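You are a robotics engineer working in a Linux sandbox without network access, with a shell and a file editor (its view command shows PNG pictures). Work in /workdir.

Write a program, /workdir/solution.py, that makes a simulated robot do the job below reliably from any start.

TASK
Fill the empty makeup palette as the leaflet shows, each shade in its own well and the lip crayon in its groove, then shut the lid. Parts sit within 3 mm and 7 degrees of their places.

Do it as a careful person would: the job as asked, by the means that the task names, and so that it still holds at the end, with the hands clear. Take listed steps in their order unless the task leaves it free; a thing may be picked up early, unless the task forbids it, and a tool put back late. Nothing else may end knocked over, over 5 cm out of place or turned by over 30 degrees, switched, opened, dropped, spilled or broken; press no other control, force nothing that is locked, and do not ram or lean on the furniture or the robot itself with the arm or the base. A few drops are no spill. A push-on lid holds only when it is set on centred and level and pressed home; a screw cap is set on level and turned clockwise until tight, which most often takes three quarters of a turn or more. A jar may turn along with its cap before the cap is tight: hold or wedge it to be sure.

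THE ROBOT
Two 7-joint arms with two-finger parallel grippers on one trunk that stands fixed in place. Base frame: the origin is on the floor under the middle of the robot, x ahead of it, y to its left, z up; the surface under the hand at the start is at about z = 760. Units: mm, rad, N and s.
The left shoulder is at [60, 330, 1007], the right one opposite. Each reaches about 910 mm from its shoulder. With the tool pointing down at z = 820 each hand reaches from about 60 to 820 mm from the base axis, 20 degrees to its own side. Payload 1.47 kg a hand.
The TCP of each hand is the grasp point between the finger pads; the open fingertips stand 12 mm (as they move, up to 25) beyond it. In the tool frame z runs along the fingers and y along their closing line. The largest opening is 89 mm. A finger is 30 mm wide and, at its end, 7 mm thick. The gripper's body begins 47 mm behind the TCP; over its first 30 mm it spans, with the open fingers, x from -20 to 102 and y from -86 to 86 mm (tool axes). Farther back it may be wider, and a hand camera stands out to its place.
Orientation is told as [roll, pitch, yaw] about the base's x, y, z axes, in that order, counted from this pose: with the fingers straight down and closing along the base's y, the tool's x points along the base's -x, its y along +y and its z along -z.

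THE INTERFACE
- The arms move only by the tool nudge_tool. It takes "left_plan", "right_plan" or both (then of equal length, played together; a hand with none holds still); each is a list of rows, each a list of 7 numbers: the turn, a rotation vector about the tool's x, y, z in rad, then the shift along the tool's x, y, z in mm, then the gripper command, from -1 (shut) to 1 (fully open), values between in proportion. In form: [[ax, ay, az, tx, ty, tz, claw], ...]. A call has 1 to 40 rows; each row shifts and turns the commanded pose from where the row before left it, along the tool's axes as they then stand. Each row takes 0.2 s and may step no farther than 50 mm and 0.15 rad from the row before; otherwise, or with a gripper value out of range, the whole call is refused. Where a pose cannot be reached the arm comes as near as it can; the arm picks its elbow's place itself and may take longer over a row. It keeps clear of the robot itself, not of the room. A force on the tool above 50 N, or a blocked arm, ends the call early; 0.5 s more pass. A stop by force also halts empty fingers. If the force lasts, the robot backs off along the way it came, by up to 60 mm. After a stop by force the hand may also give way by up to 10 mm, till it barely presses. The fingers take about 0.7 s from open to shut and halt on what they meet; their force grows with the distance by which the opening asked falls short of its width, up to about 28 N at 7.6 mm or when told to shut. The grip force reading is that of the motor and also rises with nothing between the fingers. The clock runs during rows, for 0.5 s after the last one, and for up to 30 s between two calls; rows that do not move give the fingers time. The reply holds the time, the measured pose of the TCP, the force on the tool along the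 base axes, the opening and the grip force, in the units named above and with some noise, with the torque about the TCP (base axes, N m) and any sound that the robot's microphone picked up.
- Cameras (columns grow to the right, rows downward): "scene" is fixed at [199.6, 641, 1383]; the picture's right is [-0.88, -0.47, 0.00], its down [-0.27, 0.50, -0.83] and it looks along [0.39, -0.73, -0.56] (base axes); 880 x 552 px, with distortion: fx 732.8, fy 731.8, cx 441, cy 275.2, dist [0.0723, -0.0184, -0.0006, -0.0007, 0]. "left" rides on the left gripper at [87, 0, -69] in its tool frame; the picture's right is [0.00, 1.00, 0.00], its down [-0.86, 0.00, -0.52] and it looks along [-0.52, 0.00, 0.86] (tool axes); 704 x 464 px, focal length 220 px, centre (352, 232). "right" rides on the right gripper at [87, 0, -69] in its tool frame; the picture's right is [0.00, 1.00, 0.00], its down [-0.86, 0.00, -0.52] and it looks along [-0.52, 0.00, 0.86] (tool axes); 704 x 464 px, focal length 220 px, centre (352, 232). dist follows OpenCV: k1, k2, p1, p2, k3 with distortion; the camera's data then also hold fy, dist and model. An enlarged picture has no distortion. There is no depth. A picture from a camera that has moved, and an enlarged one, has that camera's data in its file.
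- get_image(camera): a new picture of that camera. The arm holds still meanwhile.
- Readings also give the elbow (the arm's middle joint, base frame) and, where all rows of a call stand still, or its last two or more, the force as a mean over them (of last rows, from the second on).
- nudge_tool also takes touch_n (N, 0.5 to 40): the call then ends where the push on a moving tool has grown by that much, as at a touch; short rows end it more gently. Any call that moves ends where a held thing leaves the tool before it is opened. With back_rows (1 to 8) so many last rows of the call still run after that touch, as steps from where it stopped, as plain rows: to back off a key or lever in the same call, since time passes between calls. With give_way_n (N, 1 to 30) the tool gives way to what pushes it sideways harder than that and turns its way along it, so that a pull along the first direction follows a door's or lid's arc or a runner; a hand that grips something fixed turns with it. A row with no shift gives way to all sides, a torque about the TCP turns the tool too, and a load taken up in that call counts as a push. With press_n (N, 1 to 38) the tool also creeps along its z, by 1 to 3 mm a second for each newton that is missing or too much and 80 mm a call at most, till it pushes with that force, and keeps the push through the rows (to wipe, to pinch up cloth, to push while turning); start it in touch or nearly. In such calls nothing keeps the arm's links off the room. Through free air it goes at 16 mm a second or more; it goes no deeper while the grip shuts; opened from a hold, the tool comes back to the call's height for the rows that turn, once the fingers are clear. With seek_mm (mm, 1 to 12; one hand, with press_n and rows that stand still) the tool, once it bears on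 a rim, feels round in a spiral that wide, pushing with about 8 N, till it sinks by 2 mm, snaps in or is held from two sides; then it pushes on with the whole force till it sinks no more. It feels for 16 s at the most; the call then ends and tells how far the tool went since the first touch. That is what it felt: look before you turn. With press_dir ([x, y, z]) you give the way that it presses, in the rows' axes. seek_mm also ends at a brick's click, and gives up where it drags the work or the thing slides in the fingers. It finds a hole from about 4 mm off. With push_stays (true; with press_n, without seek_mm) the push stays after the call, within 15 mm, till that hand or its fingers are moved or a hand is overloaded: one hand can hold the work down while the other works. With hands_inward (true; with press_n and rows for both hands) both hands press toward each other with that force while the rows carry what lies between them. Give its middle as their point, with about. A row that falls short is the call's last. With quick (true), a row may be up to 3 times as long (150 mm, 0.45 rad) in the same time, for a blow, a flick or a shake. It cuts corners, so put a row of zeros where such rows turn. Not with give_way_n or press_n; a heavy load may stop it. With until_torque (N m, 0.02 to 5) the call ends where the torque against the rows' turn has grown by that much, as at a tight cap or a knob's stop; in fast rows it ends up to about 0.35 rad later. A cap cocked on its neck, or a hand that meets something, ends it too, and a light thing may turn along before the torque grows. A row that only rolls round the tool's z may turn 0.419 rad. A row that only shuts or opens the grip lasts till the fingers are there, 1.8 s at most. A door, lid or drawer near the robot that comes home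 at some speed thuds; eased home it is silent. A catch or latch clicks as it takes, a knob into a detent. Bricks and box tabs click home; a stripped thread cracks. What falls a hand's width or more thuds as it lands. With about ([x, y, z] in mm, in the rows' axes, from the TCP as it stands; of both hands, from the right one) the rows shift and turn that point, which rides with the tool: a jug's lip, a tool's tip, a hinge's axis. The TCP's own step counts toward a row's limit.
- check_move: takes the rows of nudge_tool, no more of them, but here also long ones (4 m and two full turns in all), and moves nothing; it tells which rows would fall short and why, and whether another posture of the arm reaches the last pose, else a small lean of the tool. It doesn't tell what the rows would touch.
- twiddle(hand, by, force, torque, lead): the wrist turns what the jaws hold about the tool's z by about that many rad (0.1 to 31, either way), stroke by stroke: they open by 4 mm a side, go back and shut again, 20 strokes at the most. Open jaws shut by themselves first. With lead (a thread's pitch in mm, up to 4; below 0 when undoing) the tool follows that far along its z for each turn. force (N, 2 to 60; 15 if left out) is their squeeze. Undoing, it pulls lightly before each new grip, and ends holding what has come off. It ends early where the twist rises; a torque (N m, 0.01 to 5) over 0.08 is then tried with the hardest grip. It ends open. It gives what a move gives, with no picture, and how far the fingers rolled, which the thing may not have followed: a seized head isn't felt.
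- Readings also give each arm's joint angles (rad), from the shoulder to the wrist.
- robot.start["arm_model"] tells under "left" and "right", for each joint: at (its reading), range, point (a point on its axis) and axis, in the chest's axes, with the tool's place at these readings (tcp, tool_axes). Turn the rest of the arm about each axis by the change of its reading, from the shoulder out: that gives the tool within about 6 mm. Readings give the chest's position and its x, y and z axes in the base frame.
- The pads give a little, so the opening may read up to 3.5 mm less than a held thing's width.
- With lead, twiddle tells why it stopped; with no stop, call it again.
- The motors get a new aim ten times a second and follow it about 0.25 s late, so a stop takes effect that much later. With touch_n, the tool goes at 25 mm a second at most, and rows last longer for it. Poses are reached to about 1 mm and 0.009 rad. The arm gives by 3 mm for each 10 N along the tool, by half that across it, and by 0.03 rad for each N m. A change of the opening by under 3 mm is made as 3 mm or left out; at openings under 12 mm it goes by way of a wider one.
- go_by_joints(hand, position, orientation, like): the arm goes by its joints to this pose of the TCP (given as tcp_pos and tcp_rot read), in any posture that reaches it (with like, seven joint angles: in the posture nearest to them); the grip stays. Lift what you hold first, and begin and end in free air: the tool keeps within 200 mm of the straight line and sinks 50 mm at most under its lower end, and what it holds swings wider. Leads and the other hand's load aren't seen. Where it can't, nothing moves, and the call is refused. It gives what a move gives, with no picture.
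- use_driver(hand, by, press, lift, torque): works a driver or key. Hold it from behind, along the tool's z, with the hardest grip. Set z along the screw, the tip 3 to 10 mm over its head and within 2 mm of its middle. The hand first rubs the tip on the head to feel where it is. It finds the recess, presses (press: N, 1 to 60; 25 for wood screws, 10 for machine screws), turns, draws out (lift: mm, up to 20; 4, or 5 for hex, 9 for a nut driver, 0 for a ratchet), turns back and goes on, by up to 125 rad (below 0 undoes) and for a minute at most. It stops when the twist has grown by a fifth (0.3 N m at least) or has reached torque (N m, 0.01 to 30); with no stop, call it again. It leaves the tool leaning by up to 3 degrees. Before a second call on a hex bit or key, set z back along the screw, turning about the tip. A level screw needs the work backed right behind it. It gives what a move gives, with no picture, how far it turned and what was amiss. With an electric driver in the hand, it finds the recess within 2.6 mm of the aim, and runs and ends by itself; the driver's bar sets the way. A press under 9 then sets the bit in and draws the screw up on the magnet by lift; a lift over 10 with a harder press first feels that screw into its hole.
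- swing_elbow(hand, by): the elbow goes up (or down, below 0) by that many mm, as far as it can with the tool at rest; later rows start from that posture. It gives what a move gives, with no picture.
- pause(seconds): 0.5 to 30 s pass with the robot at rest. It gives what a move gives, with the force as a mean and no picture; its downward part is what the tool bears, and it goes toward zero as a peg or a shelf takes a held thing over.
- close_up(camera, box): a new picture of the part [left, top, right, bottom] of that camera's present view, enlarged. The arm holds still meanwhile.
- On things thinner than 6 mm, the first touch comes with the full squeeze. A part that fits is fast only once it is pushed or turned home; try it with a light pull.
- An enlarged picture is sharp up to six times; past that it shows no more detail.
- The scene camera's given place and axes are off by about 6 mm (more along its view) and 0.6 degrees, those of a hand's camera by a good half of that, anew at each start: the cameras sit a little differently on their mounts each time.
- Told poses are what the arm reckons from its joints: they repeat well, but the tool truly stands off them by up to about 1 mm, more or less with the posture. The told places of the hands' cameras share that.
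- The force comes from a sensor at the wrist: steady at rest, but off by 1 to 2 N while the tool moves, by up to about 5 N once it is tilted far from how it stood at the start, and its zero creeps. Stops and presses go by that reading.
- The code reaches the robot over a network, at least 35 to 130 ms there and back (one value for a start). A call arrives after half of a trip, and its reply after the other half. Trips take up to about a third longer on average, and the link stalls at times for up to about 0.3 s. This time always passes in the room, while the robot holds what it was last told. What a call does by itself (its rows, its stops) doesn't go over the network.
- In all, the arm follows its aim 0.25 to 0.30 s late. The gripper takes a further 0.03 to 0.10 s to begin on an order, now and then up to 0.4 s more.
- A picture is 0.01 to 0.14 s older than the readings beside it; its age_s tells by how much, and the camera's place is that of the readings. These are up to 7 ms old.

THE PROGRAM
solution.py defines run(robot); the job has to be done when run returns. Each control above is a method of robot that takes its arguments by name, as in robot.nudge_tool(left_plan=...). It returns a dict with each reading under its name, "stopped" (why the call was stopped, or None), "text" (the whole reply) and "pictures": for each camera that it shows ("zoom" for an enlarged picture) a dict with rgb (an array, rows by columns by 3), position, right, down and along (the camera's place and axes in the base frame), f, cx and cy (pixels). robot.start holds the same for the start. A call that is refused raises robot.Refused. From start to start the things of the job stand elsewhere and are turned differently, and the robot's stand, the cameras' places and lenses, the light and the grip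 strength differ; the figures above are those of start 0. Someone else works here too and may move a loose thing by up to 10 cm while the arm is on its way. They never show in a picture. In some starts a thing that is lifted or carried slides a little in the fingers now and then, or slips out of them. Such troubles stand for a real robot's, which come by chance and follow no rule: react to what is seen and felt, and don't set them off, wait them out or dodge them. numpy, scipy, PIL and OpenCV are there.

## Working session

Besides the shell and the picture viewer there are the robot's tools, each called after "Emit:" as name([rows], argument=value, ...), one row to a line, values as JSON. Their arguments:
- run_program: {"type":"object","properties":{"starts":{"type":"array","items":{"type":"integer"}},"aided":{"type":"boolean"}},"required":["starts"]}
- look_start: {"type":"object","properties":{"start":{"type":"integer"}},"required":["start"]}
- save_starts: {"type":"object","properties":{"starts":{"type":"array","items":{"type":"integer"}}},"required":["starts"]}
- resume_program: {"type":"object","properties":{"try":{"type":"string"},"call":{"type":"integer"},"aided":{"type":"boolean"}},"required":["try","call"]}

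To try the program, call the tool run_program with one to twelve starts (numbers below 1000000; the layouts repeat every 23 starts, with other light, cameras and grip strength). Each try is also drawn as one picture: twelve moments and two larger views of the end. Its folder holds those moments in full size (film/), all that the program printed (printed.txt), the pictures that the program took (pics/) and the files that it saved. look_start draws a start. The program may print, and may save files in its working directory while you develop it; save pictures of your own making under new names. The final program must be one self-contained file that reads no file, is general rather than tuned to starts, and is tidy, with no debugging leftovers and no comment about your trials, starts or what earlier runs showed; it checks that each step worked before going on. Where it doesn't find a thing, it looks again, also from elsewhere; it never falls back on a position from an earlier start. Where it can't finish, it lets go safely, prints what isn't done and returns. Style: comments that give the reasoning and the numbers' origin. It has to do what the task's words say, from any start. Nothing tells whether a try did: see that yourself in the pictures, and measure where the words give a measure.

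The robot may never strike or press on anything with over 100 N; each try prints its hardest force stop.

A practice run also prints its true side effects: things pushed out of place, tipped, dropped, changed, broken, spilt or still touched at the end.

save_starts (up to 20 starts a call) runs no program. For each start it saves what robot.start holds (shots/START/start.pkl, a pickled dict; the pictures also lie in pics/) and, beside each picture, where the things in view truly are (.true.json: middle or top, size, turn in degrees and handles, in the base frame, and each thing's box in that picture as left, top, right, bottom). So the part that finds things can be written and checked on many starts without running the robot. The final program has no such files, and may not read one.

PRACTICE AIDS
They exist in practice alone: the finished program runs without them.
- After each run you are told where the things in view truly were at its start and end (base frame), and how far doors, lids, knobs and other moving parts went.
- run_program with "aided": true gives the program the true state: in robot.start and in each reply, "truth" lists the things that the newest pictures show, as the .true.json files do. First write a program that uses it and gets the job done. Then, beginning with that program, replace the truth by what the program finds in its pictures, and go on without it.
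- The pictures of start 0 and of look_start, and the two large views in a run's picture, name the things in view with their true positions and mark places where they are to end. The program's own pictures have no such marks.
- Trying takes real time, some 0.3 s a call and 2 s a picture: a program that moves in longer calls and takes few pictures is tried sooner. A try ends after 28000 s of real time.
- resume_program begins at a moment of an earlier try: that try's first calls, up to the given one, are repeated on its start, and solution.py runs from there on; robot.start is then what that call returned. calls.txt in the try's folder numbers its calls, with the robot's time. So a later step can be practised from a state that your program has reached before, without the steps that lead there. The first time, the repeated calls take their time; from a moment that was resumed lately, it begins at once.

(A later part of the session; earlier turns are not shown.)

```bash
cd /workdir && wc -l src/*.py && cat src/g_scene.py
```

```text
  128 src/a_head.py
  258 src/b_fit.py
  302 src/c_find.py
   59 src/d_leaflet.py
  352 src/e_plan.py
  125 src/f_arm.py
  233 src/g_scene.py
  396 src/h_job.py
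   85 src/z_dev.py
 1938 total


# ---------------------------------------------------------------------------------------------
# What is known of the table, and getting to know it
# ---------------------------------------------------------------------------------------------

HIGH = 965.0            # from here the fingertips pass 20 mm over the upright lid's tab
SAME_SHADE = 0.4        # a pan and its drawing differ by less
NEAR_ITS_PLACE = (8, 8, 0.7, 0.004, 0.004, 0.05)    # the palette slides easily, but stays level


class Scene:
    def __init__(self, robot):
        self.robot = robot
        self.arms = {hand: Arm(robot, hand) for hand in SIDE}
        self.case = self.leaflet = None
        self.lid = LID_OPEN
        self.shades = None      # the shade that belongs in each well
        self.loose = []         # the parts that lie about or are held
        self.seated = {}        # the part in each filled well

    def deck(self, margin=0.0):
        return Solid(self.case, (-CASE_HALF[0], -CASE_HALF[1], BOARD - DECK), (*CASE_HALF, 0), margin)

    def on_deck(self, part):
        return self.deck().distances(part.pose[None, :3, 3] - 7 * EZ)[0] < 16 and part.pose[2, 3] > DECK - 3

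    def lid_solids(self, angle, margin):
        pose = lid_pose(self.case, angle)
        return [Solid(pose, (-LID_LENGTH, -CASE_HALF[1], 0), (0, CASE_HALF[1], LID_THICKNESS), margin),
                Solid(pose, (-LID_LENGTH - TAB_LENGTH, -TAB_HALF, 0), (-LID_LENGTH, TAB_HALF, LID_THICKNESS), margin)]

    def solids(self, without=(), margin=1.0, lid=None):
        """All that is in the way. The margins cover what isn't known of each thing and of the hand."""
        solids = [Solid(np.eye(4), (0, -900, TABLE - 50), (1200, 900, TABLE))]
        if self.case is not None:
            solids.append(self.deck(margin - 1))
            if "lid" not in without:
                solids += self.lid_solids(self.lid if lid is None else lid, margin + 3)
        if self.leaflet is not None:
            solids.append(Solid(self.leaflet, *LEAFLET_BOX, margin + 3))
        solids += [Solid.of_part(WELLS[well][0], seat_of(self.case, well), margin) for well in self.seated]
        return solids + [Solid.of_part(part.kind, part.pose, margin) for part in self.loose if part not in without]

    def follow(self, arm, goal):
        """Go to a stance by a clear way."""
        points = hand_points(arm.opening)
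        if arm.part is not None:
            points = np.vstack([hand_points(breadth(arm.part.kind)), apply(arm.held, part_points(arm.part.kind))])
        route = find_route(arm.hand, arm.aim, goal, points, self.solids(without=[arm.part], margin=4))
        if route is None:
            raise Trouble(f"there is no clear way for the {arm.hand} hand")
        arm.travel(route, 45 if arm.part is None else 30)

    def park(self, arm):
        """Put a hand high and out at its own side."""
        place = np.array([400, 440 * SIDE[arm.hand], 1020.0])
        if np.linalg.norm(arm.aim[:3] - place) > 10:
            middle = middle_yaw(arm.hand, place)
            self.follow(arm, np.r_[place, middle + np.clip(arm.aim[3] - middle, -2.6, 2.6), 0, 0])

    def go(self, arm, pose):
        """Go to a pose by a clear way, with the other hand out of it."""
        for other in self.arms.values():
            # Only near its shoulder can an arm bring a wound-up elbow back on top.
            if other is not arm or (arm.splay > 1.3 and arm.part is None):
                self.park(other)
        self.follow(arm, stance_of(arm.hand, pose))

    def overlook(self, point, zoom, offset=(20, 0), z=HIGH, yaw=0.0, pitch=0.0, hands=tuple(SIDE)):
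        """A picture of a point from about `offset` beside it. The camera rides 87 mm behind the tool."""
        options = []
        for hand, back, turned, lean in itertools.product(hands, (-50, 0, 50, 100), (0, 0.3, 0.6, 0.9), (0, 0.2, 0.4)):
            place = np.array([point[0] + offset[0] - back, point[1] + offset[1], z])
            sideways = np.cross(unit((place - SHOULDER[hand]) * (1, 1, 0)), EZ)
            axes = turn(lean * sideways) @ turn((yaw + turned) * SIDE[hand] * EZ) @ turn(pitch * EY) @ DOWN
            stance = stance_of(hand, frame(place, axes))
            # The hand stays with its camera toward the robot, so that it needn't spin between pictures.
            spin = abs(stance[3] - (yaw + turned) * SIDE[hand]) > 1
            far = max(-place[1] * SIDE[hand], 0) / 100
            cost = strain(hand, stance)[0] + abs(back) / 40 + turned + 4 * lean + far + 10 * spin
            options.append((cost, hand, stance))
        for cost, hand, stance in sorted(options, key=lambda option: option[0]):
            arm = self.arms[hand]
            if np.isfinite(cost) and room_round(stance, hand_points(arm.opening), self.solids())[0] >= AMPLE:
                self.go(arm, poses_of(stance)[0])
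                return arm.look(point, zoom)
        raise Trouble("there is no place to look from")

    def find_case(self):
        """Find the palette anywhere on the table."""
        def views():
            if self.case is None:
                yield from (arm.first_view for arm in self.arms.values())
            else:
                yield self.overlook(self.case[:3, 3], 1.5, offset=(-20, 0), z=1000)
            for x, y in ((620, 0), (680, -120), (680, 120), (520, -120), (520, 120)):
                yield self.overlook((x, y, DECK), 1.3, offset=(-60, 0), z=1000)

        # A palette that is nearly full looks much the same from both sides, but it won't have turned far.
        angles = np.radians(np.arange(0, 360, 4))
        if self.seated:
            angles = yaw_of(self.case) + np.radians(np.arange(-60, 61, 4))
        for view in views():
            rough = search_case(view, self.seated, angles)
            pose = fit_case(view, rough, self.seated, (20, 20, 5, 0.01, 0.01, 0.3))
            if pose is not None:
                self.case = level(*pose[:2, 3], DECK, yaw_of(pose))
                return
        raise Trouble("the palette isn't in sight")

    def track_case(self, view, filled, hiding=()):
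        """The palette's pose as this close picture shows it, or None."""
        above = [part for part in self.loose if part.pose[2, 3] > DECK + 4]
        hiding = [*hiding, *(Solid.of_part(part.kind, part.pose, 1.0) for part in above)]
        pose = fit_case(view, self.case, filled, NEAR_ITS_PLACE, (8, 5, 3, 2, 1.2, 1.0), hiding)
        if pose is None:
            say("   no case")
            return None
        say("   case", *diff(self.case, pose))
        self.case = level(*pose[:2, 3], DECK, yaw_of(pose))
        return level(*pose[:3, 3], yaw_of(pose))

    def find_lid(self):
        """Measure how far the lid stands open. From a little to one side its frame isn't seen edge-on."""
        for offset in ((-20, -90), (-20, 90), (-90, -30), (50, 30)):
            angle = lid_angle(self.overlook(apply(self.case, (80, 0, 70)), 1.5, offset, z=1030), self.case)
            if angle is not None:
                self.lid = angle
                return
        raise Trouble("the lid isn't seen to stand open")

    def calibrate_cameras(self):
        """Look at the palette from three places with each hand, one of them with the hand turned."""
        sightings = {hand: [] for hand in SIDE}
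        for hand, side in SIDE.items():
            for offset, z, yaw in (((-20, 130), 1000, 0), ((-20, -30), 1000, 0), ((0, 10), HIGH, 1.5),
                                   ((-40, 60), HIGH, 0.8), ((20, 60), HIGH, 1.2)):
                if len(sightings[hand]) < 3:
                    view = self.overlook(self.case[:3, 3], 2.0, (offset[0], offset[1] * side), z, yaw, hands=[hand])
                    pose = fit_case(view, self.case, (), (20, 20, 10, 0.03, 0.03, 0.1))
                    if pose is not None:
                        sightings[hand].append((view.told, inverse(view.pose) @ pose))
            if len(sightings[hand]) < 3:
                raise Trouble("the palette isn't where it was")
        self.case, mounts = calibrate(sightings, self.case)
        for hand, mount in mounts.items():
            self.arms[hand].mount = mount

    def read_leaflet(self):
        """Read the leaflet behind the palette. From high up the lid's glass doesn't mirror the table."""
        behind = self.case[:3, 3] + (170, 0, 70)
        best = None
        for hand, offset, z in (("right", (-190, -20), 1040), ("right", (-150, -70), 1060), ("left", (-190, 10), 1040),
                                ("right", (-230, -120), 1000), ("left", (-150, 90), 1080)):
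            place = search_drawing(self.overlook(behind, 1.8, offset, z, pitch=-0.35, hands=[hand]), self.case)
            reading = read_drawing(self.arms[hand].look(place, 5), place)
            say("  leaflet", reading and reading[0], reading and reading[1][:3, 3] - self.case[:3, 3])
            best = max(filter(None, (best, reading)), key=lambda found: found[0], default=None)
            if best and best[0] > 0.88:     # with less, the lid's frame covers one edge of the drawing
                break
        if best is None:
            raise Trouble("the leaflet can't be read")
        _, self.leaflet, colours = best
        self.shades = [shade(colour) for colour in colours] + [np.zeros(2)]

    def match(self, parts, wells):
        """Share parts out among wells, all at once. Gives {well: (part, how far off its shade is)}."""
        costs = np.array([[np.square(part.shade - self.shades[well]).sum() * (0.25 if part.burnt else 1)
                           + 100 * (part.kind != WELLS[well][0]) for well in wells] for part in parts])
        pairs = zip(*linear_sum_assignment(costs.reshape(len(parts), len(wells))))
        return {wells[j]: (parts[i], np.sqrt(costs[i, j])) for i, j in pairs if costs[i, j] < 100}

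    def empty_wells(self):
        return [well for well in range(len(WELLS)) if well not in self.seated]

    def allotted(self):
        """The loose part that belongs in each empty well."""
        return {well: part for well, (part, _) in self.match(self.loose, self.empty_wells()).items()}

    def all_found(self):
        wells = self.empty_wells()
        return sum(off < SAME_SHADE for _, off in self.match(self.loose, wells).values()) == len(wells)

    def note(self, found):
        """Add a sighting to what is known."""
        if any(np.linalg.norm(found.pose[:3, 3] - seat_of(self.case, well)[:3, 3]) < 8 for well in self.seated):
            return
        if not TABLE + 2 < found.pose[2, 3] < DECK + 30 or tilt_of(found.pose) > 0.8:
            return
        for part in self.loose:
            if part.kind == found.kind and (gap(part.pose, found.pose) < 14 or part.kind == "crayon"):
                return part.absorb(found)
        self.loose.append(found)

    def look_at(self, part):
        """Look at a part from above. Gives whether it still lies about there."""
        for offset in ((20, 0), (-30, 40), (70, -40)):
            view = self.overlook(part.pose[:3, 3], 3.3, offset)
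            seen = fit_part(view, part.kind, part.pose, hiding=[self.deck()])
            if seen is not None and seen.may_be(part):
                part.absorb(seen)
                return True
        return False

    def scan(self, near=None):
        """Look for loose parts patch by patch; with `near`, nearest first and no longer than needed.

        A pan's silver line shows from about 3 pixels a mm on, which makes a patch 110 by 170 mm.
        Each round covers more ground, from other places.
        """
        rounds = (((-168, -56, 56), (-252, -84, 84, 252), (20, 0)),
                  ((-220, -110, 0, 110), (-336, -168, 0, 168, 336), (-30, 40)),
                  ((-168, -56, 56, 168), (-420, -252, -84, 84, 252, 420), (70, -40)))
        for xs, ys, offset in rounds:
            patches = [self.case[:2, 3] + (x, y) for i, y in enumerate(ys) for x in xs[::(-1) ** i]]
            if near is not None:
                patches.sort(key=lambda patch: np.linalg.norm((patch - near[:2]) / (110, 170)))
            for patch in patches:
                view = self.overlook((*patch, BOARD + 10), 3.3, offset)
                found = search_pans(view, patch, (66, 95))
                if all(part.kind != "crayon" for part in (*self.loose, *self.seated.values())):
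                    rough = rough_crayon(view, patch, (66, 95))
                    if rough is not None:
                        found.append(best_seen([fit_crayon(self.overlook(rough[:3, 3], 3.3, offset), rough)]))
                for part in filter(None, found):
                    self.note(part)
                if near is not None and self.all_found():
                    return
            say("  round done", {w: round(float(o), 2) for w, (_, o) in sorted(self.match(self.loose, self.empty_wells()).items())}, len(self.loose))
            if self.all_found():
                return
            near = self.case[:3, 3] if near is None else near
```

```bash
cd /workdir && cat src/e_plan.py && cat t_s.py && cat final.sh build.sh ed.py
```

```text
# ---------------------------------------------------------------------------------------------
# What the arms can reach, and what the hands would touch
# ---------------------------------------------------------------------------------------------

SIDE = {"left": 1, "right": -1}
SHOULDER = {hand: np.array([60.0, 330.0 * side, 1007.0]) for hand, side in SIDE.items()}
DOWN = np.diag([-1.0, 1.0, -1.0])   # the tool's axes at roll = pitch = yaw = 0
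WIDEST = 89.0
# From the arm's model: the wrist lies 247 mm up the tool's axis and 76 mm off it, and at most 649 mm
# from the shoulder. The last joint's stops leave out 5 degrees of yaw on each side of the arm's bearing.
WRIST_UP, WRIST_OFF = 247.0, 76.0
STRETCH = (230.0, 640.0)
YAW_GAP = 0.17


def poses_of(stances):
    """Tool poses from stances. A stance is x, y, z, yaw, and the lean as a level rotation vector."""
    stances = np.atleast_2d(stances)
    leans = Rotation.from_rotvec(np.c_[stances[:, 4:], np.zeros(len(stances))])
    poses = np.tile(np.eye(4), (len(stances), 1, 1))
    poses[:, :3, :3] = (leans * Rotation.from_rotvec(np.outer(stances[:, 3], EZ))).as_matrix() @ DOWN
    poses[:, :3, 3] = stances[:, :3]
    return poses


def middle_yaw(hand, places):
    """The yaw that puts the last joint in the middle of its range."""
    out = places[..., :2] - SHOULDER[hand][:2]
    return np.arctan2(out[..., 1], out[..., 0]) + SIDE[hand] * np.pi


def stance_of(hand, pose, last_joint=0.0):
    """The stance of a pose, with the yaw counted so that the last joint is nearest to that angle."""
    up = -pose[:3, 2]
    lean = unit(np.cross(EZ, up)) * np.arccos(np.clip(up[2], -1, 1))
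    yaw = yaw_of(turn(-lean) @ pose[:3, :3] @ DOWN)
    middle = middle_yaw(hand, pose[:3, 3]) + SIDE[hand] * last_joint
    return np.r_[pose[:3, 3], middle + wrap(yaw - middle), lean[:2]]


def between(a, b, step, angle):
    """Evenly spaced stances from a to b, no more than `step` mm and `angle` rad apart."""
    count = max(np.linalg.norm((b - a)[:3]) / step, np.linalg.norm((b - a)[3:]) / angle)
    return np.linspace(a, b, max(int(np.ceil(count)), 1) + 1)


def strain(hand, stances):
    """For each stance: 0 where the arm is at ease, up to about 4 near its limits, infinite beyond them."""
    stances = np.atleast_2d(stances)
    axes = poses_of(stances)[:, :3, 2]
    out = stances[:, :3] - WRIST_UP * axes - SHOULDER[hand]
    along = (out * axes).sum(1)
    stretch = np.hypot(along, np.linalg.norm(out - along[:, None] * axes, axis=1) - WRIST_OFF)
    yaw_left = np.pi - YAW_GAP - np.abs(stances[:, 3] - middle_yaw(hand, stances))
    cost = np.maximum(stretch - STRETCH[1] + 25, 0) / 12 + np.maximum(0.15 - yaw_left, 0) * 10
    return np.where((stretch > STRETCH[0]) & (stretch < STRETCH[1]) & (yaw_left > 0), cost, np.inf)


def fingertip(width):
    """How far the fingertips stand beyond the TCP. They swing on 55 mm links: 12 mm open, 25 mm near shut."""
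    return np.sqrt(55 ** 2 - (width / 2 - 9.0) ** 2) - 30.0


def box_points(low, high, spacing):
    """Points all over the surface of a box."""
    axes = [np.linspace(a, b, int(np.ceil((b - a) / spacing)) + 1) for a, b in zip(low, high)]
    points = np.stack(np.meshgrid(*axes), -1).reshape(-1, 3)
    return points[(np.isclose(points, low) | np.isclose(points, high)).any(1)]


@functools.lru_cache(None)
def hand_points(width):
    """The hand's surface in the tool frame, from the task's figures and from pictures of the other hand."""
    inner, tip = width / 2, fingertip(width)
    links = np.linspace((0, inner + 18, -15), (0, 56 + width / 3, -45), 5)
    links = np.vstack([links, np.linspace(links[-1], (0, 53, -85), 4)])
    finger = np.vstack([box_points((-15.5, inner, tip - 10), (15.5, inner + 7, tip), 5.5),
                        box_points((-16, inner, -25), (16, inner + 13, tip - 10), 11),
                        links + 10 * EX, links - 10 * EX])
    return np.vstack([finger, finger * (1, -1, 1),
                      box_points((-28, -53, -85), (28, 53, -47), 19),       # body
                      box_points((-38, -53, -200), (38, 53, -85), 20),
                      box_points((74, -15, -100), (111, 15, -66), 19),      # camera and its strut
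                      box_points((38, -8, -125), (74, 8, -85), 20),
                      box_points((-57, -25, -120), (-33, 25, -82), 19)])    # the housing opposite


def part_points(kind):
    points = box_points(np.negative(HALF[kind]), HALF[kind], 7)
    if kind == "round":
        points[:, :2] *= np.minimum(1, HALF[kind][0] / np.maximum(np.hypot(*points.T[:2]), 1))[:, None]
    return points


class Solid:
    """A box or an upright cylinder, grown by a margin."""

    def __init__(self, pose, low, high, margin=0.0, cylinder=False):
        self.pose = pose @ frame(np.add(low, high) / 2)
        self.half, self.margin, self.cylinder = np.subtract(high, low) / 2, margin, cylinder

    @classmethod
    def of_part(cls, kind, pose, margin):
        return cls(pose, np.negative(HALF[kind]), HALF[kind], margin, kind == "round")

    def distances(self, points):
        local = np.abs((points - self.pose[:3, 3]) @ self.pose[:3, :3])
        if self.cylinder:
            local[:, 0], local[:, 1] = np.hypot(local[:, 0], local[:, 1]), 0
        out = local - self.half
        return np.linalg.norm(np.maximum(out, 0), axis=1) + np.minimum(out.max(1), 0) - self.margin


def in_sight(points, eye, solids):
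    """Which points no solid hides. Only the first 90 mm toward the eye are looked at."""
    rays = points[:, None] + unit(eye - points)[:, None] * np.arange(2, 90, 3.0)[:, None]
    seen = np.ones(len(points), bool)
    for solid in solids:
        seen &= solid.distances(rays.reshape(-1, 3)).reshape(rays.shape[:2]).min(1) > 0
    return seen


AMPLE = 8.0     # room beyond this isn't measured


def room_round(stances, points, solids):
    """For each stance, the least distance between any solid and points that ride with the tool."""
    poses = poses_of(stances)
    cloud = (points @ poses[:, :3, :3].transpose(0, 2, 1) + poses[:, None, :3, 3]).reshape(-1, 3)
    least = np.full(len(cloud), AMPLE)
    for solid in solids:
        extent = np.abs(solid.pose[:3, :3]) @ solid.half + solid.margin + AMPLE
        near = np.flatnonzero(cloud[:, 2] < solid.pose[2, 3] + extent[2])
        near = near[(np.abs(cloud[near] - solid.pose[:3, 3]) < extent).all(1)]
        least[near] = np.minimum(least[near], solid.distances(cloud[near]))
    return least.reshape(len(poses), -1).min(1)


def find_route(hand, start, goal, points, solids):
    """The stances to pass through on a clear way to the goal, or None.

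    Places over and round both ends are joined into a graph, and only the legs of its shortest way are
    checked. Low ways are preferred, so that a part that slips doesn't fall far.
    """
    # Either end may lie within the solids' margins. Near that end the way may do so too, but no deeper.
    leeway = np.minimum(room_round([start, goal], points, solids), 0) - 0.1

    def clear(a, b):
        stances = between(a, b, 6, 0.05)
        near = np.linalg.norm(stances[:, None, :3] - [start[:3], goal[:3]], axis=-1) < 40
        in_reach = np.isfinite(strain(hand, stances[len(stances) // 2:] if a is start else stances)).all()
        return in_reach and (room_round(stances, points, solids) >= (near * leeway).min(1)).all()

    if clear(start, goal):
        return [goal]
    vias = [end + np.r_[-back * poses_of(end)[0, :3, 2], 0, 0, 0] for end in (start, goal) for back in (40, 90, 150)]
    for share, z in itertools.product((0, 0.5, 1), (0, 880, 965)):
        base = start + share * (goal - start)
        base[2] = max(base[2], z)
        for x, y in ((0, 0), (-60, 0), (-130, 0), (60, 0), (0, -90), (0, 90), (-70, -90), (-70, 90)):
            vias += [np.r_[base[:3] + (x, y, 0), start[3:] + turned * (goal - start)[3:]] for turned in (0, 1)]
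    vias = np.unique(np.array(vias), axis=0)
    vias = vias[np.isfinite(strain(hand, vias)) & (room_round(vias, points, solids) > 3)]
    nodes = [start, goal, *vias]
    table = np.array(nodes)
    lengths = np.linalg.norm((table[:, None] - table) * (1, 1, 3, 40, 40, 40), axis=-1) + 40
    checked = set()
    while True:
        _, before = dijkstra(lengths, indices=0, return_predecessors=True)
        if before[1] < 0:
            return None
        way = [1]
        while way[0] != 0:
            way.insert(0, before[way[0]])
        for i, j in zip(way, way[1:]):
            if (i, j) not in checked and not clear(nodes[i], nodes[j]):
                lengths[i, j] = lengths[j, i] = np.inf
                break
            checked.add((i, j))
        else:
            return [nodes[i] for i in way[1:]]


# ---------------------------------------------------------------------------------------------
# Ways to take and to set down a part
# ---------------------------------------------------------------------------------------------

# How far the fingertips reach below a part's top. A seated part stands 8 mm above the deck; the crayon
# has to be held past its middle, so it is let go a little above its seat.
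BITE = {"square": 6.5, "round": 6.5, "crayon": 9.5}
SPARE_OPENINGS = (12.0, 6.0)    # on the way down to a part: where there is room, and in a tight place
RELEASE_OPENING = 5.0   # on letting go: pans in the palette stand only 12 mm apart
TAKE_HOVER = 34.0       # these two carry a part's underside 8 mm or more over the others
SET_HOVER = 22.0


def breadth(kind):
    return 2 * HALF[kind][0]


def twins(kind, pose):
    """The poses in which a part looks and fits the same."""
    if kind == "crayon":
        across = unit(np.cross(pose[:3, 1], EZ))
        pose = frame(pose[:3, 3], np.column_stack([across, pose[:3, 1], np.cross(across, pose[:3, 1])]))
        return [pose @ level(0, 0, 0, yaw) @ frame(axes=turn(roll * EY))
                for yaw in (0, np.pi) for roll in (0, -0.08, 0.08, -0.16, 0.16, -0.35, 0.35)]
    count = 4 if kind == "square" else 24
    return [pose @ level(0, 0, 0, 2 * np.pi * i / count) for i in range(count)]


def grip_on(kind, lean):
    """The tool's pose in a part's frame, closing along the part's x and leaning about it.

    Leaning outward lengthens the reach. It dips one corner of the fingertips, which then sets the
    depth and is brought toward the part's middle.
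    """
    axes = turn(lean * EX) @ turn(np.pi / 2 * EZ) @ DOWN
    tips = np.array([0, np.clip(35 * lean, -9, 9), HALF[kind][2] - BITE[kind] + 15.5 * abs(np.sin(lean))])
    return frame(tips - fingertip(breadth(kind)) * axes[:, 2], axes)


def above_take(tool):
    return shifted(tool, TAKE_HOVER * tool[:3, 2] / tool[2, 2])


def above_set(tool):
    return shifted(tool, SET_HOVER * EZ)


def approach_cost(hand, tool, hover, width, solids):
    """How awkward it is to come down from `hover` to `tool`; infinite where it can't be done."""
    low, high = stance_of(hand, tool), stance_of(hand, hover)
    cost = strain(hand, [low, high]).max()
    if np.isinf(cost) or abs(low[3] - high[3]) > 1:
        return np.inf
    room = room_round(np.linspace(low, high, 4), hand_points(width), solids).min()
    return cost + np.square(low[4:] / 0.25).sum() + max(4 - room, 0) / 2 if room > 0 else np.inf


def lifted_clear(tool, kind, surface):
    """The tool's pose, raised as far as it takes to keep the fingertips off a level surface."""
    lowest = apply(tool, hand_points(breadth(kind)))[:, 2].min()
    return shifted(tool, max(surface + 0.6 - lowest, 0) * EZ)


def taking(kind, pose, grip):
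    """The tool's pose to take a part. One that lies partly in a well is gripped higher up."""
    return lifted_clear(pose @ grip, kind, DECK if pose[2, 3] > DECK else TABLE)


def ways_to_take(hand, kind, pose, grip, opening, solids):
    """(cost, the tool's yaw, twin) of each way to take a part at `pose` with this grip."""
    ways = []
    for twin in twins(kind, pose):
        tool = taking(kind, twin, grip)
        cost = approach_cost(hand, tool, above_take(tool), opening, solids)
        ways.append((cost + 2 * (tool - twin @ grip)[2, 3], stance_of(hand, tool)[3], twin))
    return [way for way in ways if np.isfinite(way[0])]


def ways_to_set(hand, kind, pose, grip, solids):
    """The same for setting a part down, on the board or in a well."""
    surface = DECK if pose[2, 3] > DECK else BOARD
    ways = []
    for twin in twins(kind, pose):
        tool = lifted_clear(twin @ grip, kind, surface)
        drop = tool[2, 3] - (twin @ grip)[2, 3]
        if drop < WELL_DEPTH - 1.5:
            cost = approach_cost(hand, tool, above_set(tool), breadth(kind) + RELEASE_OPENING, solids)
            ways.append((cost + drop / 2, stance_of(hand, tool)[3], twin))
    return [way for way in ways if np.isfinite(way[0])]


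Move = collections.namedtuple("Move", "cost hand grip opening source target")
NO_MOVE = Move(np.inf, None, None, None, None, None)
LEANS = (0, -0.12, 0.12, -0.24, 0.24, -0.36, 0.36, -0.5, 0.5)


def best_move(kind, source, target, solids):
    """The easiest way for one hand to bring a part from one pose to another."""
    best = NO_MOVE
    for opening, extra in zip(np.add(SPARE_OPENINGS, breadth(kind)), (0, 4)):
        for lean, hand in itertools.product(LEANS, SIDE):
            if extra + (lean / 0.25) ** 2 > best.cost:
                break
            grip = grip_on(kind, lean)
            sets = ways_to_set(hand, kind, target, grip, solids)
            takes = ways_to_take(hand, kind, source, grip, opening, solids) if sets else ()
            for take, put in itertools.product(takes, sets):
                cost = extra + take[0] + put[0] + 0.25 * abs(take[1] - put[1])
                if cost < best.cost:
                    best = Move(cost, hand, grip, opening, take[2], put[2])
    return best


def can_take(kind, pose, solids):
    return any(ways_to_take(hand, kind, pose, grip_on(kind, lean), breadth(kind) + SPARE_OPENINGS[-1], solids)
               for lean, hand in itertools.product(LEANS, SIDE))


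# ---------------------------------------------------------------------------------------------
# Ways to move the lid
# ---------------------------------------------------------------------------------------------

def tips_of(axes, depth):
    """The lowest `depth` mm of the shut fingers, from the TCP and along the base's axes."""
    points = hand_points(0) @ axes.T
    return points[points[:, 2] < points[:, 2].min() + depth]


def on_lid(lid, across, axes, closing):
    """The tool's pose in which the shut fingers just bear on the lid, reaching 10 mm below its front edge."""
    length = LID_LENGTH + TAB_LENGTH * (closing and across == 0)    # the tab is flush with the glass
    edge = apply(lid, (-length, across, LID_THICKNESS * closing))
    normal = lid[:3, 2] if closing else -lid[:3, 2]
    tips = tips_of(axes, 10.1)
    anchor = np.r_[tips[:, :2].mean(0), tips[:, 2].min() + 10]
    away = normal * (1, 1, 0)
    return frame(edge - anchor - away * ((tips - anchor) @ normal).min() / (away @ normal), axes)


def easiest_path(path_for, solids):
    """(cost, hand, stances) of the easiest path of shut fingers, which path_for(tool axes) gives as poses."""
    best = (np.inf, None, None)
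    place = path_for(DOWN)[0][:3, 3]
    for lean, hand, yaw in itertools.product((0, 0.12, 0.24, 0.36, 0.48, 0.6, 0.72), SIDE, np.arange(8) * np.pi / 4):
        sideways = np.cross(unit((place - SHOULDER[hand]) * (1, 1, 0)), EZ)
        stances = np.array([stance_of(hand, pose) for pose in path_for(turn(lean * sideways) @ turn(yaw * EZ) @ DOWN)])
        cost = strain(hand, stances).max() + (lean / 0.25) ** 2 + abs(np.sin(2 * yaw)) + abs(stances[0, 3]) / 4
        if cost < best[0] and np.ptp(stances[:, 3]) < 1 and room_round(stances, hand_points(0), solids).min() > 0:
            best = (cost, hand, stances)
    return best


def lid_path(case, start, end, solids):
    """The same for pushing the lid from one angle to another: in its middle, or near a corner if that is far easier."""
    closing = end < start
    lids = [lid_pose(case, angle) for angle in np.linspace(start, end, int(abs(end - start) / 0.04) + 2)]

    def path_for(across, axes):
        poses = np.array([on_lid(lid, across, axes, closing) for lid in lids])
        # The fingers rise two steps late, so as not to pass over an edge that they meet later than reckoned.
        heights = poses[:, 2, 3]
        poses[:, 2, 3] = np.minimum(heights, np.r_[heights[0], heights[0], heights[:-2]])
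        # The run-up is short, as there are only 45 mm between the open lid and the leaflet.
        return [shifted(poses[0], (8 if closing else -12) * case[:3, 0]), *poses]

    paths = {across: easiest_path(functools.partial(path_for, across), solids) for across in (0, -85, 85)}
    return paths[min(paths, key=lambda across: paths[across][0] + abs(across) / 30)]
from lg import *
import core
from multiprocessing import Pool
def job(n):
    r=Run(n); out=[]; sight={h:[] for h in SIDE}; case=None
    for e in r.log:
        if e['what']=='case' and e['by'].startswith('calib'):
            v=r.view(e); case=e['rough']
            rough=search_case(v,(),yaw_of(case)+np.radians((-3,0,3)))
            p=core._fit_case(v,rough,(),e['spread'])
            out.append((round(float(gap(rough,case))), 'N' if p is None else 'new' if e['result'] is None else round(float(np.linalg.norm((p-e['result'])[:3,3])),1)))
            if p is not None: sight[e['view']['hand']].append((v.told,inverse(v.pose)@p))
    c,m=calibrate(sight,case)
    corners = np.array([(x, y, 0) for x in (-45, 45) for y in (-90, 90)])
    res=max(np.linalg.norm(apply(t@m[h]@s,corners)-apply(c,corners),axis=1).max() for h in SIDE for t,s in sight[h])
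    return n,out,round(float(res),2)
names=[n[5:] for n in sorted(glob.glob('runs/02[3-8]*')+glob.glob('runs/030*')+glob.glob('runs/035*'))]
for x in Pool(2).map(job,names): print(*x)
#!/bin/sh
# the program without its logging
cat src/[a-y]_*.py | grep -v '^ *say(' > final.py
#!/bin/sh
cat src/[a-z]_*.py > core.py
cp core.py solution.py
def sub(path, old, new):
    path='src/'+path; s=open(path).read(); assert s.count(old)==1,(path,old[:60],s.count(old)); open(path,'w').write(s.replace(old,new))
def block(path, start, end, new):
    path='src/'+path; s=open(path).read(); a=s.index(start); b=s.index(end,a+1); open(path,'w').write(s[:a]+new+s[b:])
```

```bash
cd /workdir && cat src/a_head.py src/b_fit.py
```

```text
"""Fill the makeup palette as its leaflet shows, then shut the lid.

The hand cameras do all the seeing. Each thing is found by fitting its known outline to a picture;
the palette doubles as the target that calibrates the cameras' mounts. A part is measured again in
the fingers, in the same picture as its well, so that the errors of arm and camera cancel where the
fit is tight. Every move is first checked against a box model of the hand and the room.

Units are mm, rad and N. A pose is a 4 x 4 matrix, in the base frame unless said otherwise.
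"""
import collections
import functools
import itertools

import cv2
import numpy as np
from scipy.optimize import least_squares, linear_sum_assignment
from scipy.sparse.csgraph import dijkstra
from scipy.spatial.transform import Rotation

# ---------------------------------------------------------------------------------------------
# The things, as measured in enlarged pictures
# ---------------------------------------------------------------------------------------------

TABLE = 760.0               # given with the task
BOARD = TABLE + 6           # the palette and most parts lie on a 6 mm board
DECK = BOARD + 14           # the palette's dark top

# The palette's frame: origin in the middle of the deck, x toward the hinge, z up.
CASE_HALF = (64.0, 116.0)
WELL_DEPTH = 6.0
PLAY = 0.6                  # between a part and each wall of its well
HINGE_X = 66.0
LID_LENGTH = 130.0          # from the hinge to the front edge
LID_THICKNESS = 12.0
RAIL = 3.0                  # width of the frame round the lid's glass
TAB_LENGTH = 12.0           # the tab stands out from the middle of the front edge
TAB_HALF = 18.0
LID_OPEN = np.radians(120)  # against its stop
LID_UPRIGHT = np.radians(85)    # here its weight is right over the hinge

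# Half sizes of the parts. A part's frame has its origin in the middle and z up; the crayon lies along y.
HALF = {"square": (15.0, 15.0, 7.0), "round": (18.0, 18.0, 7.0), "crayon": (7.0, 47.5, 7.0)}
FILLET = 1.1                # radius of the parts' rounded edges
LINE = {"square": 12.6, "round": 15.8}      # from a pan's axis to the silver line on its top
LINE_Z = 7.25               # that line is a wire which stands a little proud
BAND = 4.1                  # half the width of the gold band round the crayon's middle

# Kind and middle of each well, in the order of the leaflet's steps: hinge row, front row, blushes, crayon.
COLUMNS = (88.0, 46.0, 4.0, -38.0)
WELLS = ([("square", 35.0, y) for y in COLUMNS] + [("square", -11.0, y) for y in COLUMNS]
         + [("round", 35.0, -85.0), ("round", -11.0, -85.0), ("crayon", -46.0, 25.0)])
CRAYON_WELL = 10

# The leaflet leans back on its stand. Its frame is that of its drawing "from above", laid like the palette's.
LEAFLET_LEAN = np.radians(31.5)
DRAWING_SCALE = 0.393
DRAWING_Z = TABLE + 62
LEAFLET_BOX = ((-75, -62, -25), (240, 366, 0))


# ---------------------------------------------------------------------------------------------
# Poses
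# ---------------------------------------------------------------------------------------------

EX, EY, EZ = np.eye(3)


def frame(position=(0, 0, 0), axes=np.eye(3)):
    pose = np.eye(4)
    pose[:3, :3], pose[:3, 3] = axes, position
    return pose


def turn(vector):
    """The rotation matrix of a rotation vector."""
    return cv2.Rodrigues(np.asarray(vector, float))[0]


def turn_vector(axes):
    return Rotation.from_matrix(axes).as_rotvec()


def level(x, y, z, yaw=0.0):
    return frame((x, y, z), turn(yaw * EZ))


def inverse(pose):
    return frame(-pose[:3, 3] @ pose[:3, :3], pose[:3, :3].T)


def apply(pose, points):
    return np.asarray(points, float) @ pose[:3, :3].T + pose[:3, 3]


def shifted(pose, by):
    return frame(pose[:3, 3] + by, pose[:3, :3])


def unit(vectors):
    return vectors / np.maximum(np.linalg.norm(vectors, axis=-1, keepdims=True), 1e-9)


def wrap(angle, period=2 * np.pi):
    return (angle + period / 2) % period - period / 2


def yaw_of(pose):
    return np.arctan2(pose[1, 0], pose[0, 0])


def tilt_of(pose):
    return np.arccos(np.clip(pose[2, 2], -1, 1))


def gap(a, b):
    """The level distance between two poses."""
    return np.linalg.norm(a[:2, 3] - b[:2, 3])


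def seat_of(case, well):
    """The pose of a part that sits in this well."""
    kind, x, y = WELLS[well]
    return case @ frame((x, y, HALF[kind][2] - WELL_DEPTH))


def lid_pose(case, angle):
    """The lid's frame: origin on the hinge, x from the tab toward the hinge, z out through the glass."""
    return case @ frame((HINGE_X, 0, 0), turn(angle * EY))


# ---------------------------------------------------------------------------------------------
# Pictures, and fitting outlines to them
# ---------------------------------------------------------------------------------------------

class View:
    """A hand camera's picture. `mount` is the camera's true pose in the frame of its told one."""

    def __init__(self, picture, mount):
        axes = np.column_stack([picture[name] for name in ("right", "down", "along")])
        self.told = frame(picture["position"], Rotation.from_matrix(axes).as_matrix())
        self.pose = self.told @ mount
        self.f = picture["f"]
        self.centre = np.array([picture["cx"], picture["cy"]]) - 0.5
        self.rgb = np.asarray(picture["rgb"], np.float32)
        # In logarithms an edge is about as strong in the shade as in the sun; the 25 grey levels
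        # keep the grain of dark places down.
        self.log = cv2.GaussianBlur(np.log(self.rgb + 25), (0, 0), 0.7)

    @property
    def eye(self):
        return self.pose[:3, 3]

    def project(self, points):
        local = (points - self.eye) @ self.pose[:3, :3]
        return local[..., :2] / np.maximum(local[..., 2:], 1.0) * self.f + self.centre

    def scale(self, points):
        """Pixels per mm at these points."""
        return self.f / np.maximum((points - self.eye) @ self.pose[:3, 2], 1.0)

    def on_plane(self, pixels, plane):
        """Where these pixels' rays meet the xy plane of a pose, in that pose's x and y."""
        camera = inverse(plane) @ self.pose
        rays = np.c_[(pixels - self.centre) / self.f, np.ones(len(pixels))] @ camera[:3, :3].T
        return camera[:2, 3] - rays[:, :2] * camera[2, 3] / rays[:, 2:]

    def flattened(self, plane, half, step):
        """The picture as it lies on the xy plane of a pose: rows go with x, columns with y."""
        x, y = (np.arange(-h, h + step / 2, step) for h in half)
        points = apply(plane, np.stack([*np.meshgrid(x, y, indexing="ij"), np.zeros((len(x), len(y)))], -1))
        blur = 0.4 * step * self.scale(plane[:3, 3])
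        image = cv2.GaussianBlur(self.log, (0, 0), min(blur, 4.0)) if blur > 0.7 else self.log
        return sample(image, self.project(points)), points


def sample(image, pixels):
    """The image at a 2-D array of pixel places; NaN outside it."""
    return cv2.remap(image, pixels.astype(np.float32), None, cv2.INTER_LINEAR,
                     borderMode=cv2.BORDER_CONSTANT, borderValue=(np.nan,) * 3)


# What an outline's point looks like: a step of any colour, one from dark to light, the end of something
# red, or a thin line.
LOOKS = STEP, RISE, RED_END, THIN_LINE = range(4)
FAINTEST = np.array([0.05, 0.07, 0.09, 0.035])  # of each, in log colour: about three times the grain


def redness(log):
    """High for pure reds, and about zero or less for wood, gold, orange and purple."""
    red, green, blue = np.moveaxis(log, -1, 0)
    return red - np.maximum(green, blue) - np.maximum(green - blue, 0)


def strength(look, before, at, after):
    """How much three colours in a row have this look."""
    step = np.linalg.norm(after - before, axis=-1)
    if look == STEP:
        return step
    if look == RISE:
        return (after - before).mean(-1)
    if look == RED_END:
        return redness(before) - redness(after)
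    return np.linalg.norm(at - (before + after) / 2, axis=-1) - step / 2


def ring(kind, half, count, share=0.8):
    """Points round a circle or a rectangle (sparing its corners) at z = 0, with their outward normals."""
    if kind == "round":
        angles = np.arange(count) * 2 * np.pi / count
        out = np.c_[np.cos(angles), np.sin(angles), np.zeros(count)]
        return out * half[0], out
    points, out = [], []
    for axis, side in itertools.product((0, 1), (-1, 1)):
        normal, along = np.eye(3)[axis] * side, np.eye(3)[1 - axis]
        for t in np.linspace(-share, share, max(4, round(count / 2 * half[1 - axis] / (half[0] + half[1])))):
            points.append(normal * half[axis] + along * t * half[1 - axis])
            out.append(normal)
    return np.array(points), np.array(out)


def silhouette(points, tangents, face_a, face_b, eye, look=STEP):
    """Of points on a rounded edge between two faces, those that bound the body as seen from `eye`."""
    sight = eye - points
    across = unit(np.cross(tangents, sight))
    across *= np.sign((across * (face_a + face_b)).sum(1))[:, None]
    seen = ((sight * face_a).sum(1) > 0) != ((sight * face_b).sum(1) > 0)
    return (points + FILLET * across)[seen], tangents[seen], across[seen], look


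# An outline is a function of the eye's place in the thing's frame. It gives groups of
# (points, tangents, directions across the edge, look).

def pan_outline(kind):
    half = np.array(HALF[kind]) - FILLET
    line, line_out = ring(kind, (LINE[kind],) * 2, 64, 0.85)
    rim, out = ring(kind, half, 48)
    along, up = np.cross(EZ, out), np.tile(EZ, (len(rim), 1))
    corners = np.array([(x, y, z) for x in (-1, 1) for y in (-1, 1) for z in np.linspace(-0.7, 0.7, 5)])

    def outline(eye):
        # Seen from low down, the far side of the line runs into the pan's edge.
        apart = (unit(eye - line) * line_out).sum(1) > -0.72
        groups = [(line[apart] + LINE_Z * EZ, np.cross(EZ, line_out[apart]), line_out[apart], THIN_LINE),
                  silhouette(rim + half[2] * EZ, along, out, up, eye),
                  silhouette(rim - half[2] * EZ, along, out, -up, eye)]
        if kind == "square":
            groups.append(silhouette(corners * half, up[:len(corners)], corners * EX, corners * EY, eye))
        return groups
    return outline


def crayon_outline(eye):
    radius, half_length, _ = HALF["crayon"]
    toward = unit(eye * (1, 0, 1))
    sideways = np.cross(EY, toward)
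    grazing = radius / np.linalg.norm(eye * (1, 0, 1))
    spine = np.outer(np.outer((-1, 1), np.linspace(BAND + 2, half_length - 4, 14)), EY)
    angles = np.arange(40) * np.pi / 20
    angles = angles[np.abs(np.sin(angles)) < 0.8]
    around = np.outer(np.cos(angles), toward) + np.outer(np.sin(angles), sideways)
    near = around[around @ toward > 0]
    groups = []
    for side in (-1, 1):
        # The lacquer mirrors the table where it is seen at a grazing angle: on the last 0.25 mm of
        # each flank, and on an end's face, whose far edge then is a step of any colour.
        out = np.tile(grazing * toward + side * np.sqrt(1 - grazing ** 2) * sideways, (len(spine), 1))
        groups.append((spine + (radius - 0.25) * out, np.tile(EY, (len(spine), 1)), out, RED_END))
        endways = np.tile(side * EY, (len(around), 1))
        facing = unit(eye - side * half_length * EY) @ endways[0]
        if not 0 < facing < 0.2:
            rim = around * (radius - FILLET) + (half_length - FILLET) * endways
            groups.append(silhouette(rim, np.cross(EY, around), around, endways, eye, STEP if facing > 0 else RED_END))
        groups.append((near * radius + side * BAND * EY, np.cross(EY, near), -endways[:len(near)], RED_END))
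    return groups


def case_outline(filled=()):
    """The deck's free edges, the rims of the empty wells' light floors, and the seated pans."""
    rings = [ring(kind, np.add(HALF[kind], 0 if well in filled else PLAY), 96 if kind == "crayon" else 40, 0.75)
             for well, (kind, _, _) in enumerate(WELLS)]
    points = np.vstack([rim + (x, y, 0) for (rim, _), (_, x, y) in zip(rings, WELLS)])
    inward = -np.vstack([out for _, out in rings])
    wells = np.concatenate([np.full(len(rim), well) for well, (rim, _) in enumerate(rings)])
    empty = ~np.isin(wells, list(filled))
    pan = ~empty & (wells != CRAYON_WELL) & (np.arange(len(wells)) % 2 == 0)    # they have play, so count for less
    along = np.cross(EZ, inward)
    tops = points + FILLET * inward + (2 * HALF["square"][2] - WELL_DEPTH - FILLET) * EZ
    edge, out = ring("square", np.subtract(CASE_HALF, 0.3), 120, 0.95)   # inside the thin copper shell
    edge, out = edge[out[:, 0] < 0.5], out[out[:, 0] < 0.5]

    def outline(eye):
        # Where a well's dark wall faces the eye, the light floor begins at the wall's foot.
        # Seen at a grazing angle the wall shines, and is left out.
        facing = (unit(eye - points) * inward).sum(1)
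        rim = points - np.outer(facing > 0, (WELL_DEPTH - 0.5) * EZ)
        plain = empty & ((facing < 0) | (facing > 0.2))
        foot = pan & (facing < -0.1)
        return [(edge, np.cross(EZ, out), out, RISE),
                (rim[plain], along[plain], inward[plain], RISE),
                (points[foot], along[foot], inward[foot], STEP),
                silhouette(tops[pan], along[pan], -inward[pan], np.tile(EZ, (pan.sum(), 1)), eye)]
    return outline


OUTLINES = {"square": pan_outline("square"), "round": pan_outline("round"), "crayon": crayon_outline}


class Matches:
    """Where the points of an outline show in a picture, searched up to `reach` mm across the edge."""

    def __init__(self, view, outline, pose, reach, hiding=()):
        groups = outline(apply(inverse(pose), view.eye))
        seen = in_sight(apply(pose, np.vstack([group[0] for group in groups])), view.eye, hiding)
        self.points, self.tangents, across = (np.vstack([group[i] for group in groups])[seen] for i in range(3))
        self.look = np.concatenate([np.full(len(group[0]), group[3]) for group in groups])[seen]
        self.view = view
        world = apply(pose, self.points)
        pixels, self.scale = view.project(world), view.scale(world)
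        along = unit(view.project(apply(pose, self.points + self.tangents)) - pixels)
        self.normals = along[:, ::-1] * (1, -1)
        outward = view.project(apply(pose, self.points + across)) - pixels
        self.normals *= np.where((outward * self.normals).sum(1) < 0, -1, 1)[:, None]

        shares = np.linspace(-1, 1, 41)
        offsets = np.outer(np.maximum(reach * self.scale, 2.0), shares)
        # Neighbours are compared just outside the 0.8 mm line, or across an edge's blur.
        span = np.where(self.look == THIN_LINE, np.maximum(0.8 * self.scale, 2.0), 1.3)[:, None]

        def colours(at):
            places = pixels[:, None] + at[..., None] * self.normals[:, None]
            return np.mean([sample(view.log, places + t * along[:, None]) for t in (-1.5, 0, 1.5)], axis=0)

        profile = colours(offsets - span), colours(offsets), colours(offsets + span)
        response = np.choose(self.look[:, None], [strength(look, *profile) for look in LOOKS])
        self.in_view = ~np.isnan(response).any(1)
        response = np.nan_to_num(response)
        peak = np.zeros_like(response, bool)
        peak[:, 1:-1] = (response[:, 1:-1] >= response[:, :-2]) & (response[:, 1:-1] > response[:, 2:])
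        peak &= response > FAINTEST[self.look][:, None]
        # A near peak wins over a far one unless that is much stronger.
        best = (peak * np.sqrt(np.abs(response)) * (1 - 0.5 * shares ** 2)).argmax(1)
        self.found = peak.any(1) & self.in_view
        self.pixels = pixels + offsets[np.arange(len(best)), best][:, None] * self.normals

    def errors(self, pose):
        """How far each point lies from its match, in mm."""
        off = self.view.project(apply(pose, self.points)) - self.pixels
        return (off * self.normals).sum(1) / self.scale

    def hits(self, pose, within=0.4):
        """Which points lie on their matches."""
        return self.found & (np.abs(self.errors(pose)) < np.maximum(within, 0.9 / self.scale))

    def share(self, pose, look):
        """The share of the points of this look that lie on their matches; a few hits don't count."""
        return self.hits(pose)[self.look == look].sum() / max((self.look == look).sum(), 16)


def moved(pose, change):
    """The pose after a shift and a turn, both in its own axes."""
    return pose @ frame(change[:3], turn(change[3:]))


def solve(errors, pose, prior, spread, noise):
    """Robust Gauss-Newton on a pose. `spread` is how far each of its six numbers may be from `prior`."""
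    probes = np.diag([1e-2] * 3 + [1e-4] * 3)
    for _ in range(4):
        error = errors(pose)
        slope = np.column_stack([(errors(moved(pose, probe)) - error) / probe.sum() for probe in probes])
        # Neighbouring points share their errors, so each counts as no better than 0.5 mm.
        weight = 1 / (1 + (error / noise) ** 2) / max(noise, 0.5) ** 2
        off = inverse(prior) @ pose
        off = np.r_[off[:3, 3], cv2.Rodrigues(off[:3, :3].copy())[0].ravel()]
        firmness = 1 / np.square(spread)
        pose = moved(pose, -np.linalg.solve(slope.T * weight @ slope + np.diag(firmness),
                                            slope.T @ (weight * error) + firmness * off))
    return pose


def fit(view, outline, pose, spread, reaches, prior=None, hiding=()):
    """Fit an outline to a picture with ever narrower searches. Gives the pose and the last matches."""
    prior = pose if prior is None else prior
    for reach in reaches:
        matches = Matches(view, outline, pose, reach, hiding)
        pose = solve(lambda p: matches.errors(p)[matches.found], pose, prior, spread, reach / 4)
    return pose, matches
```

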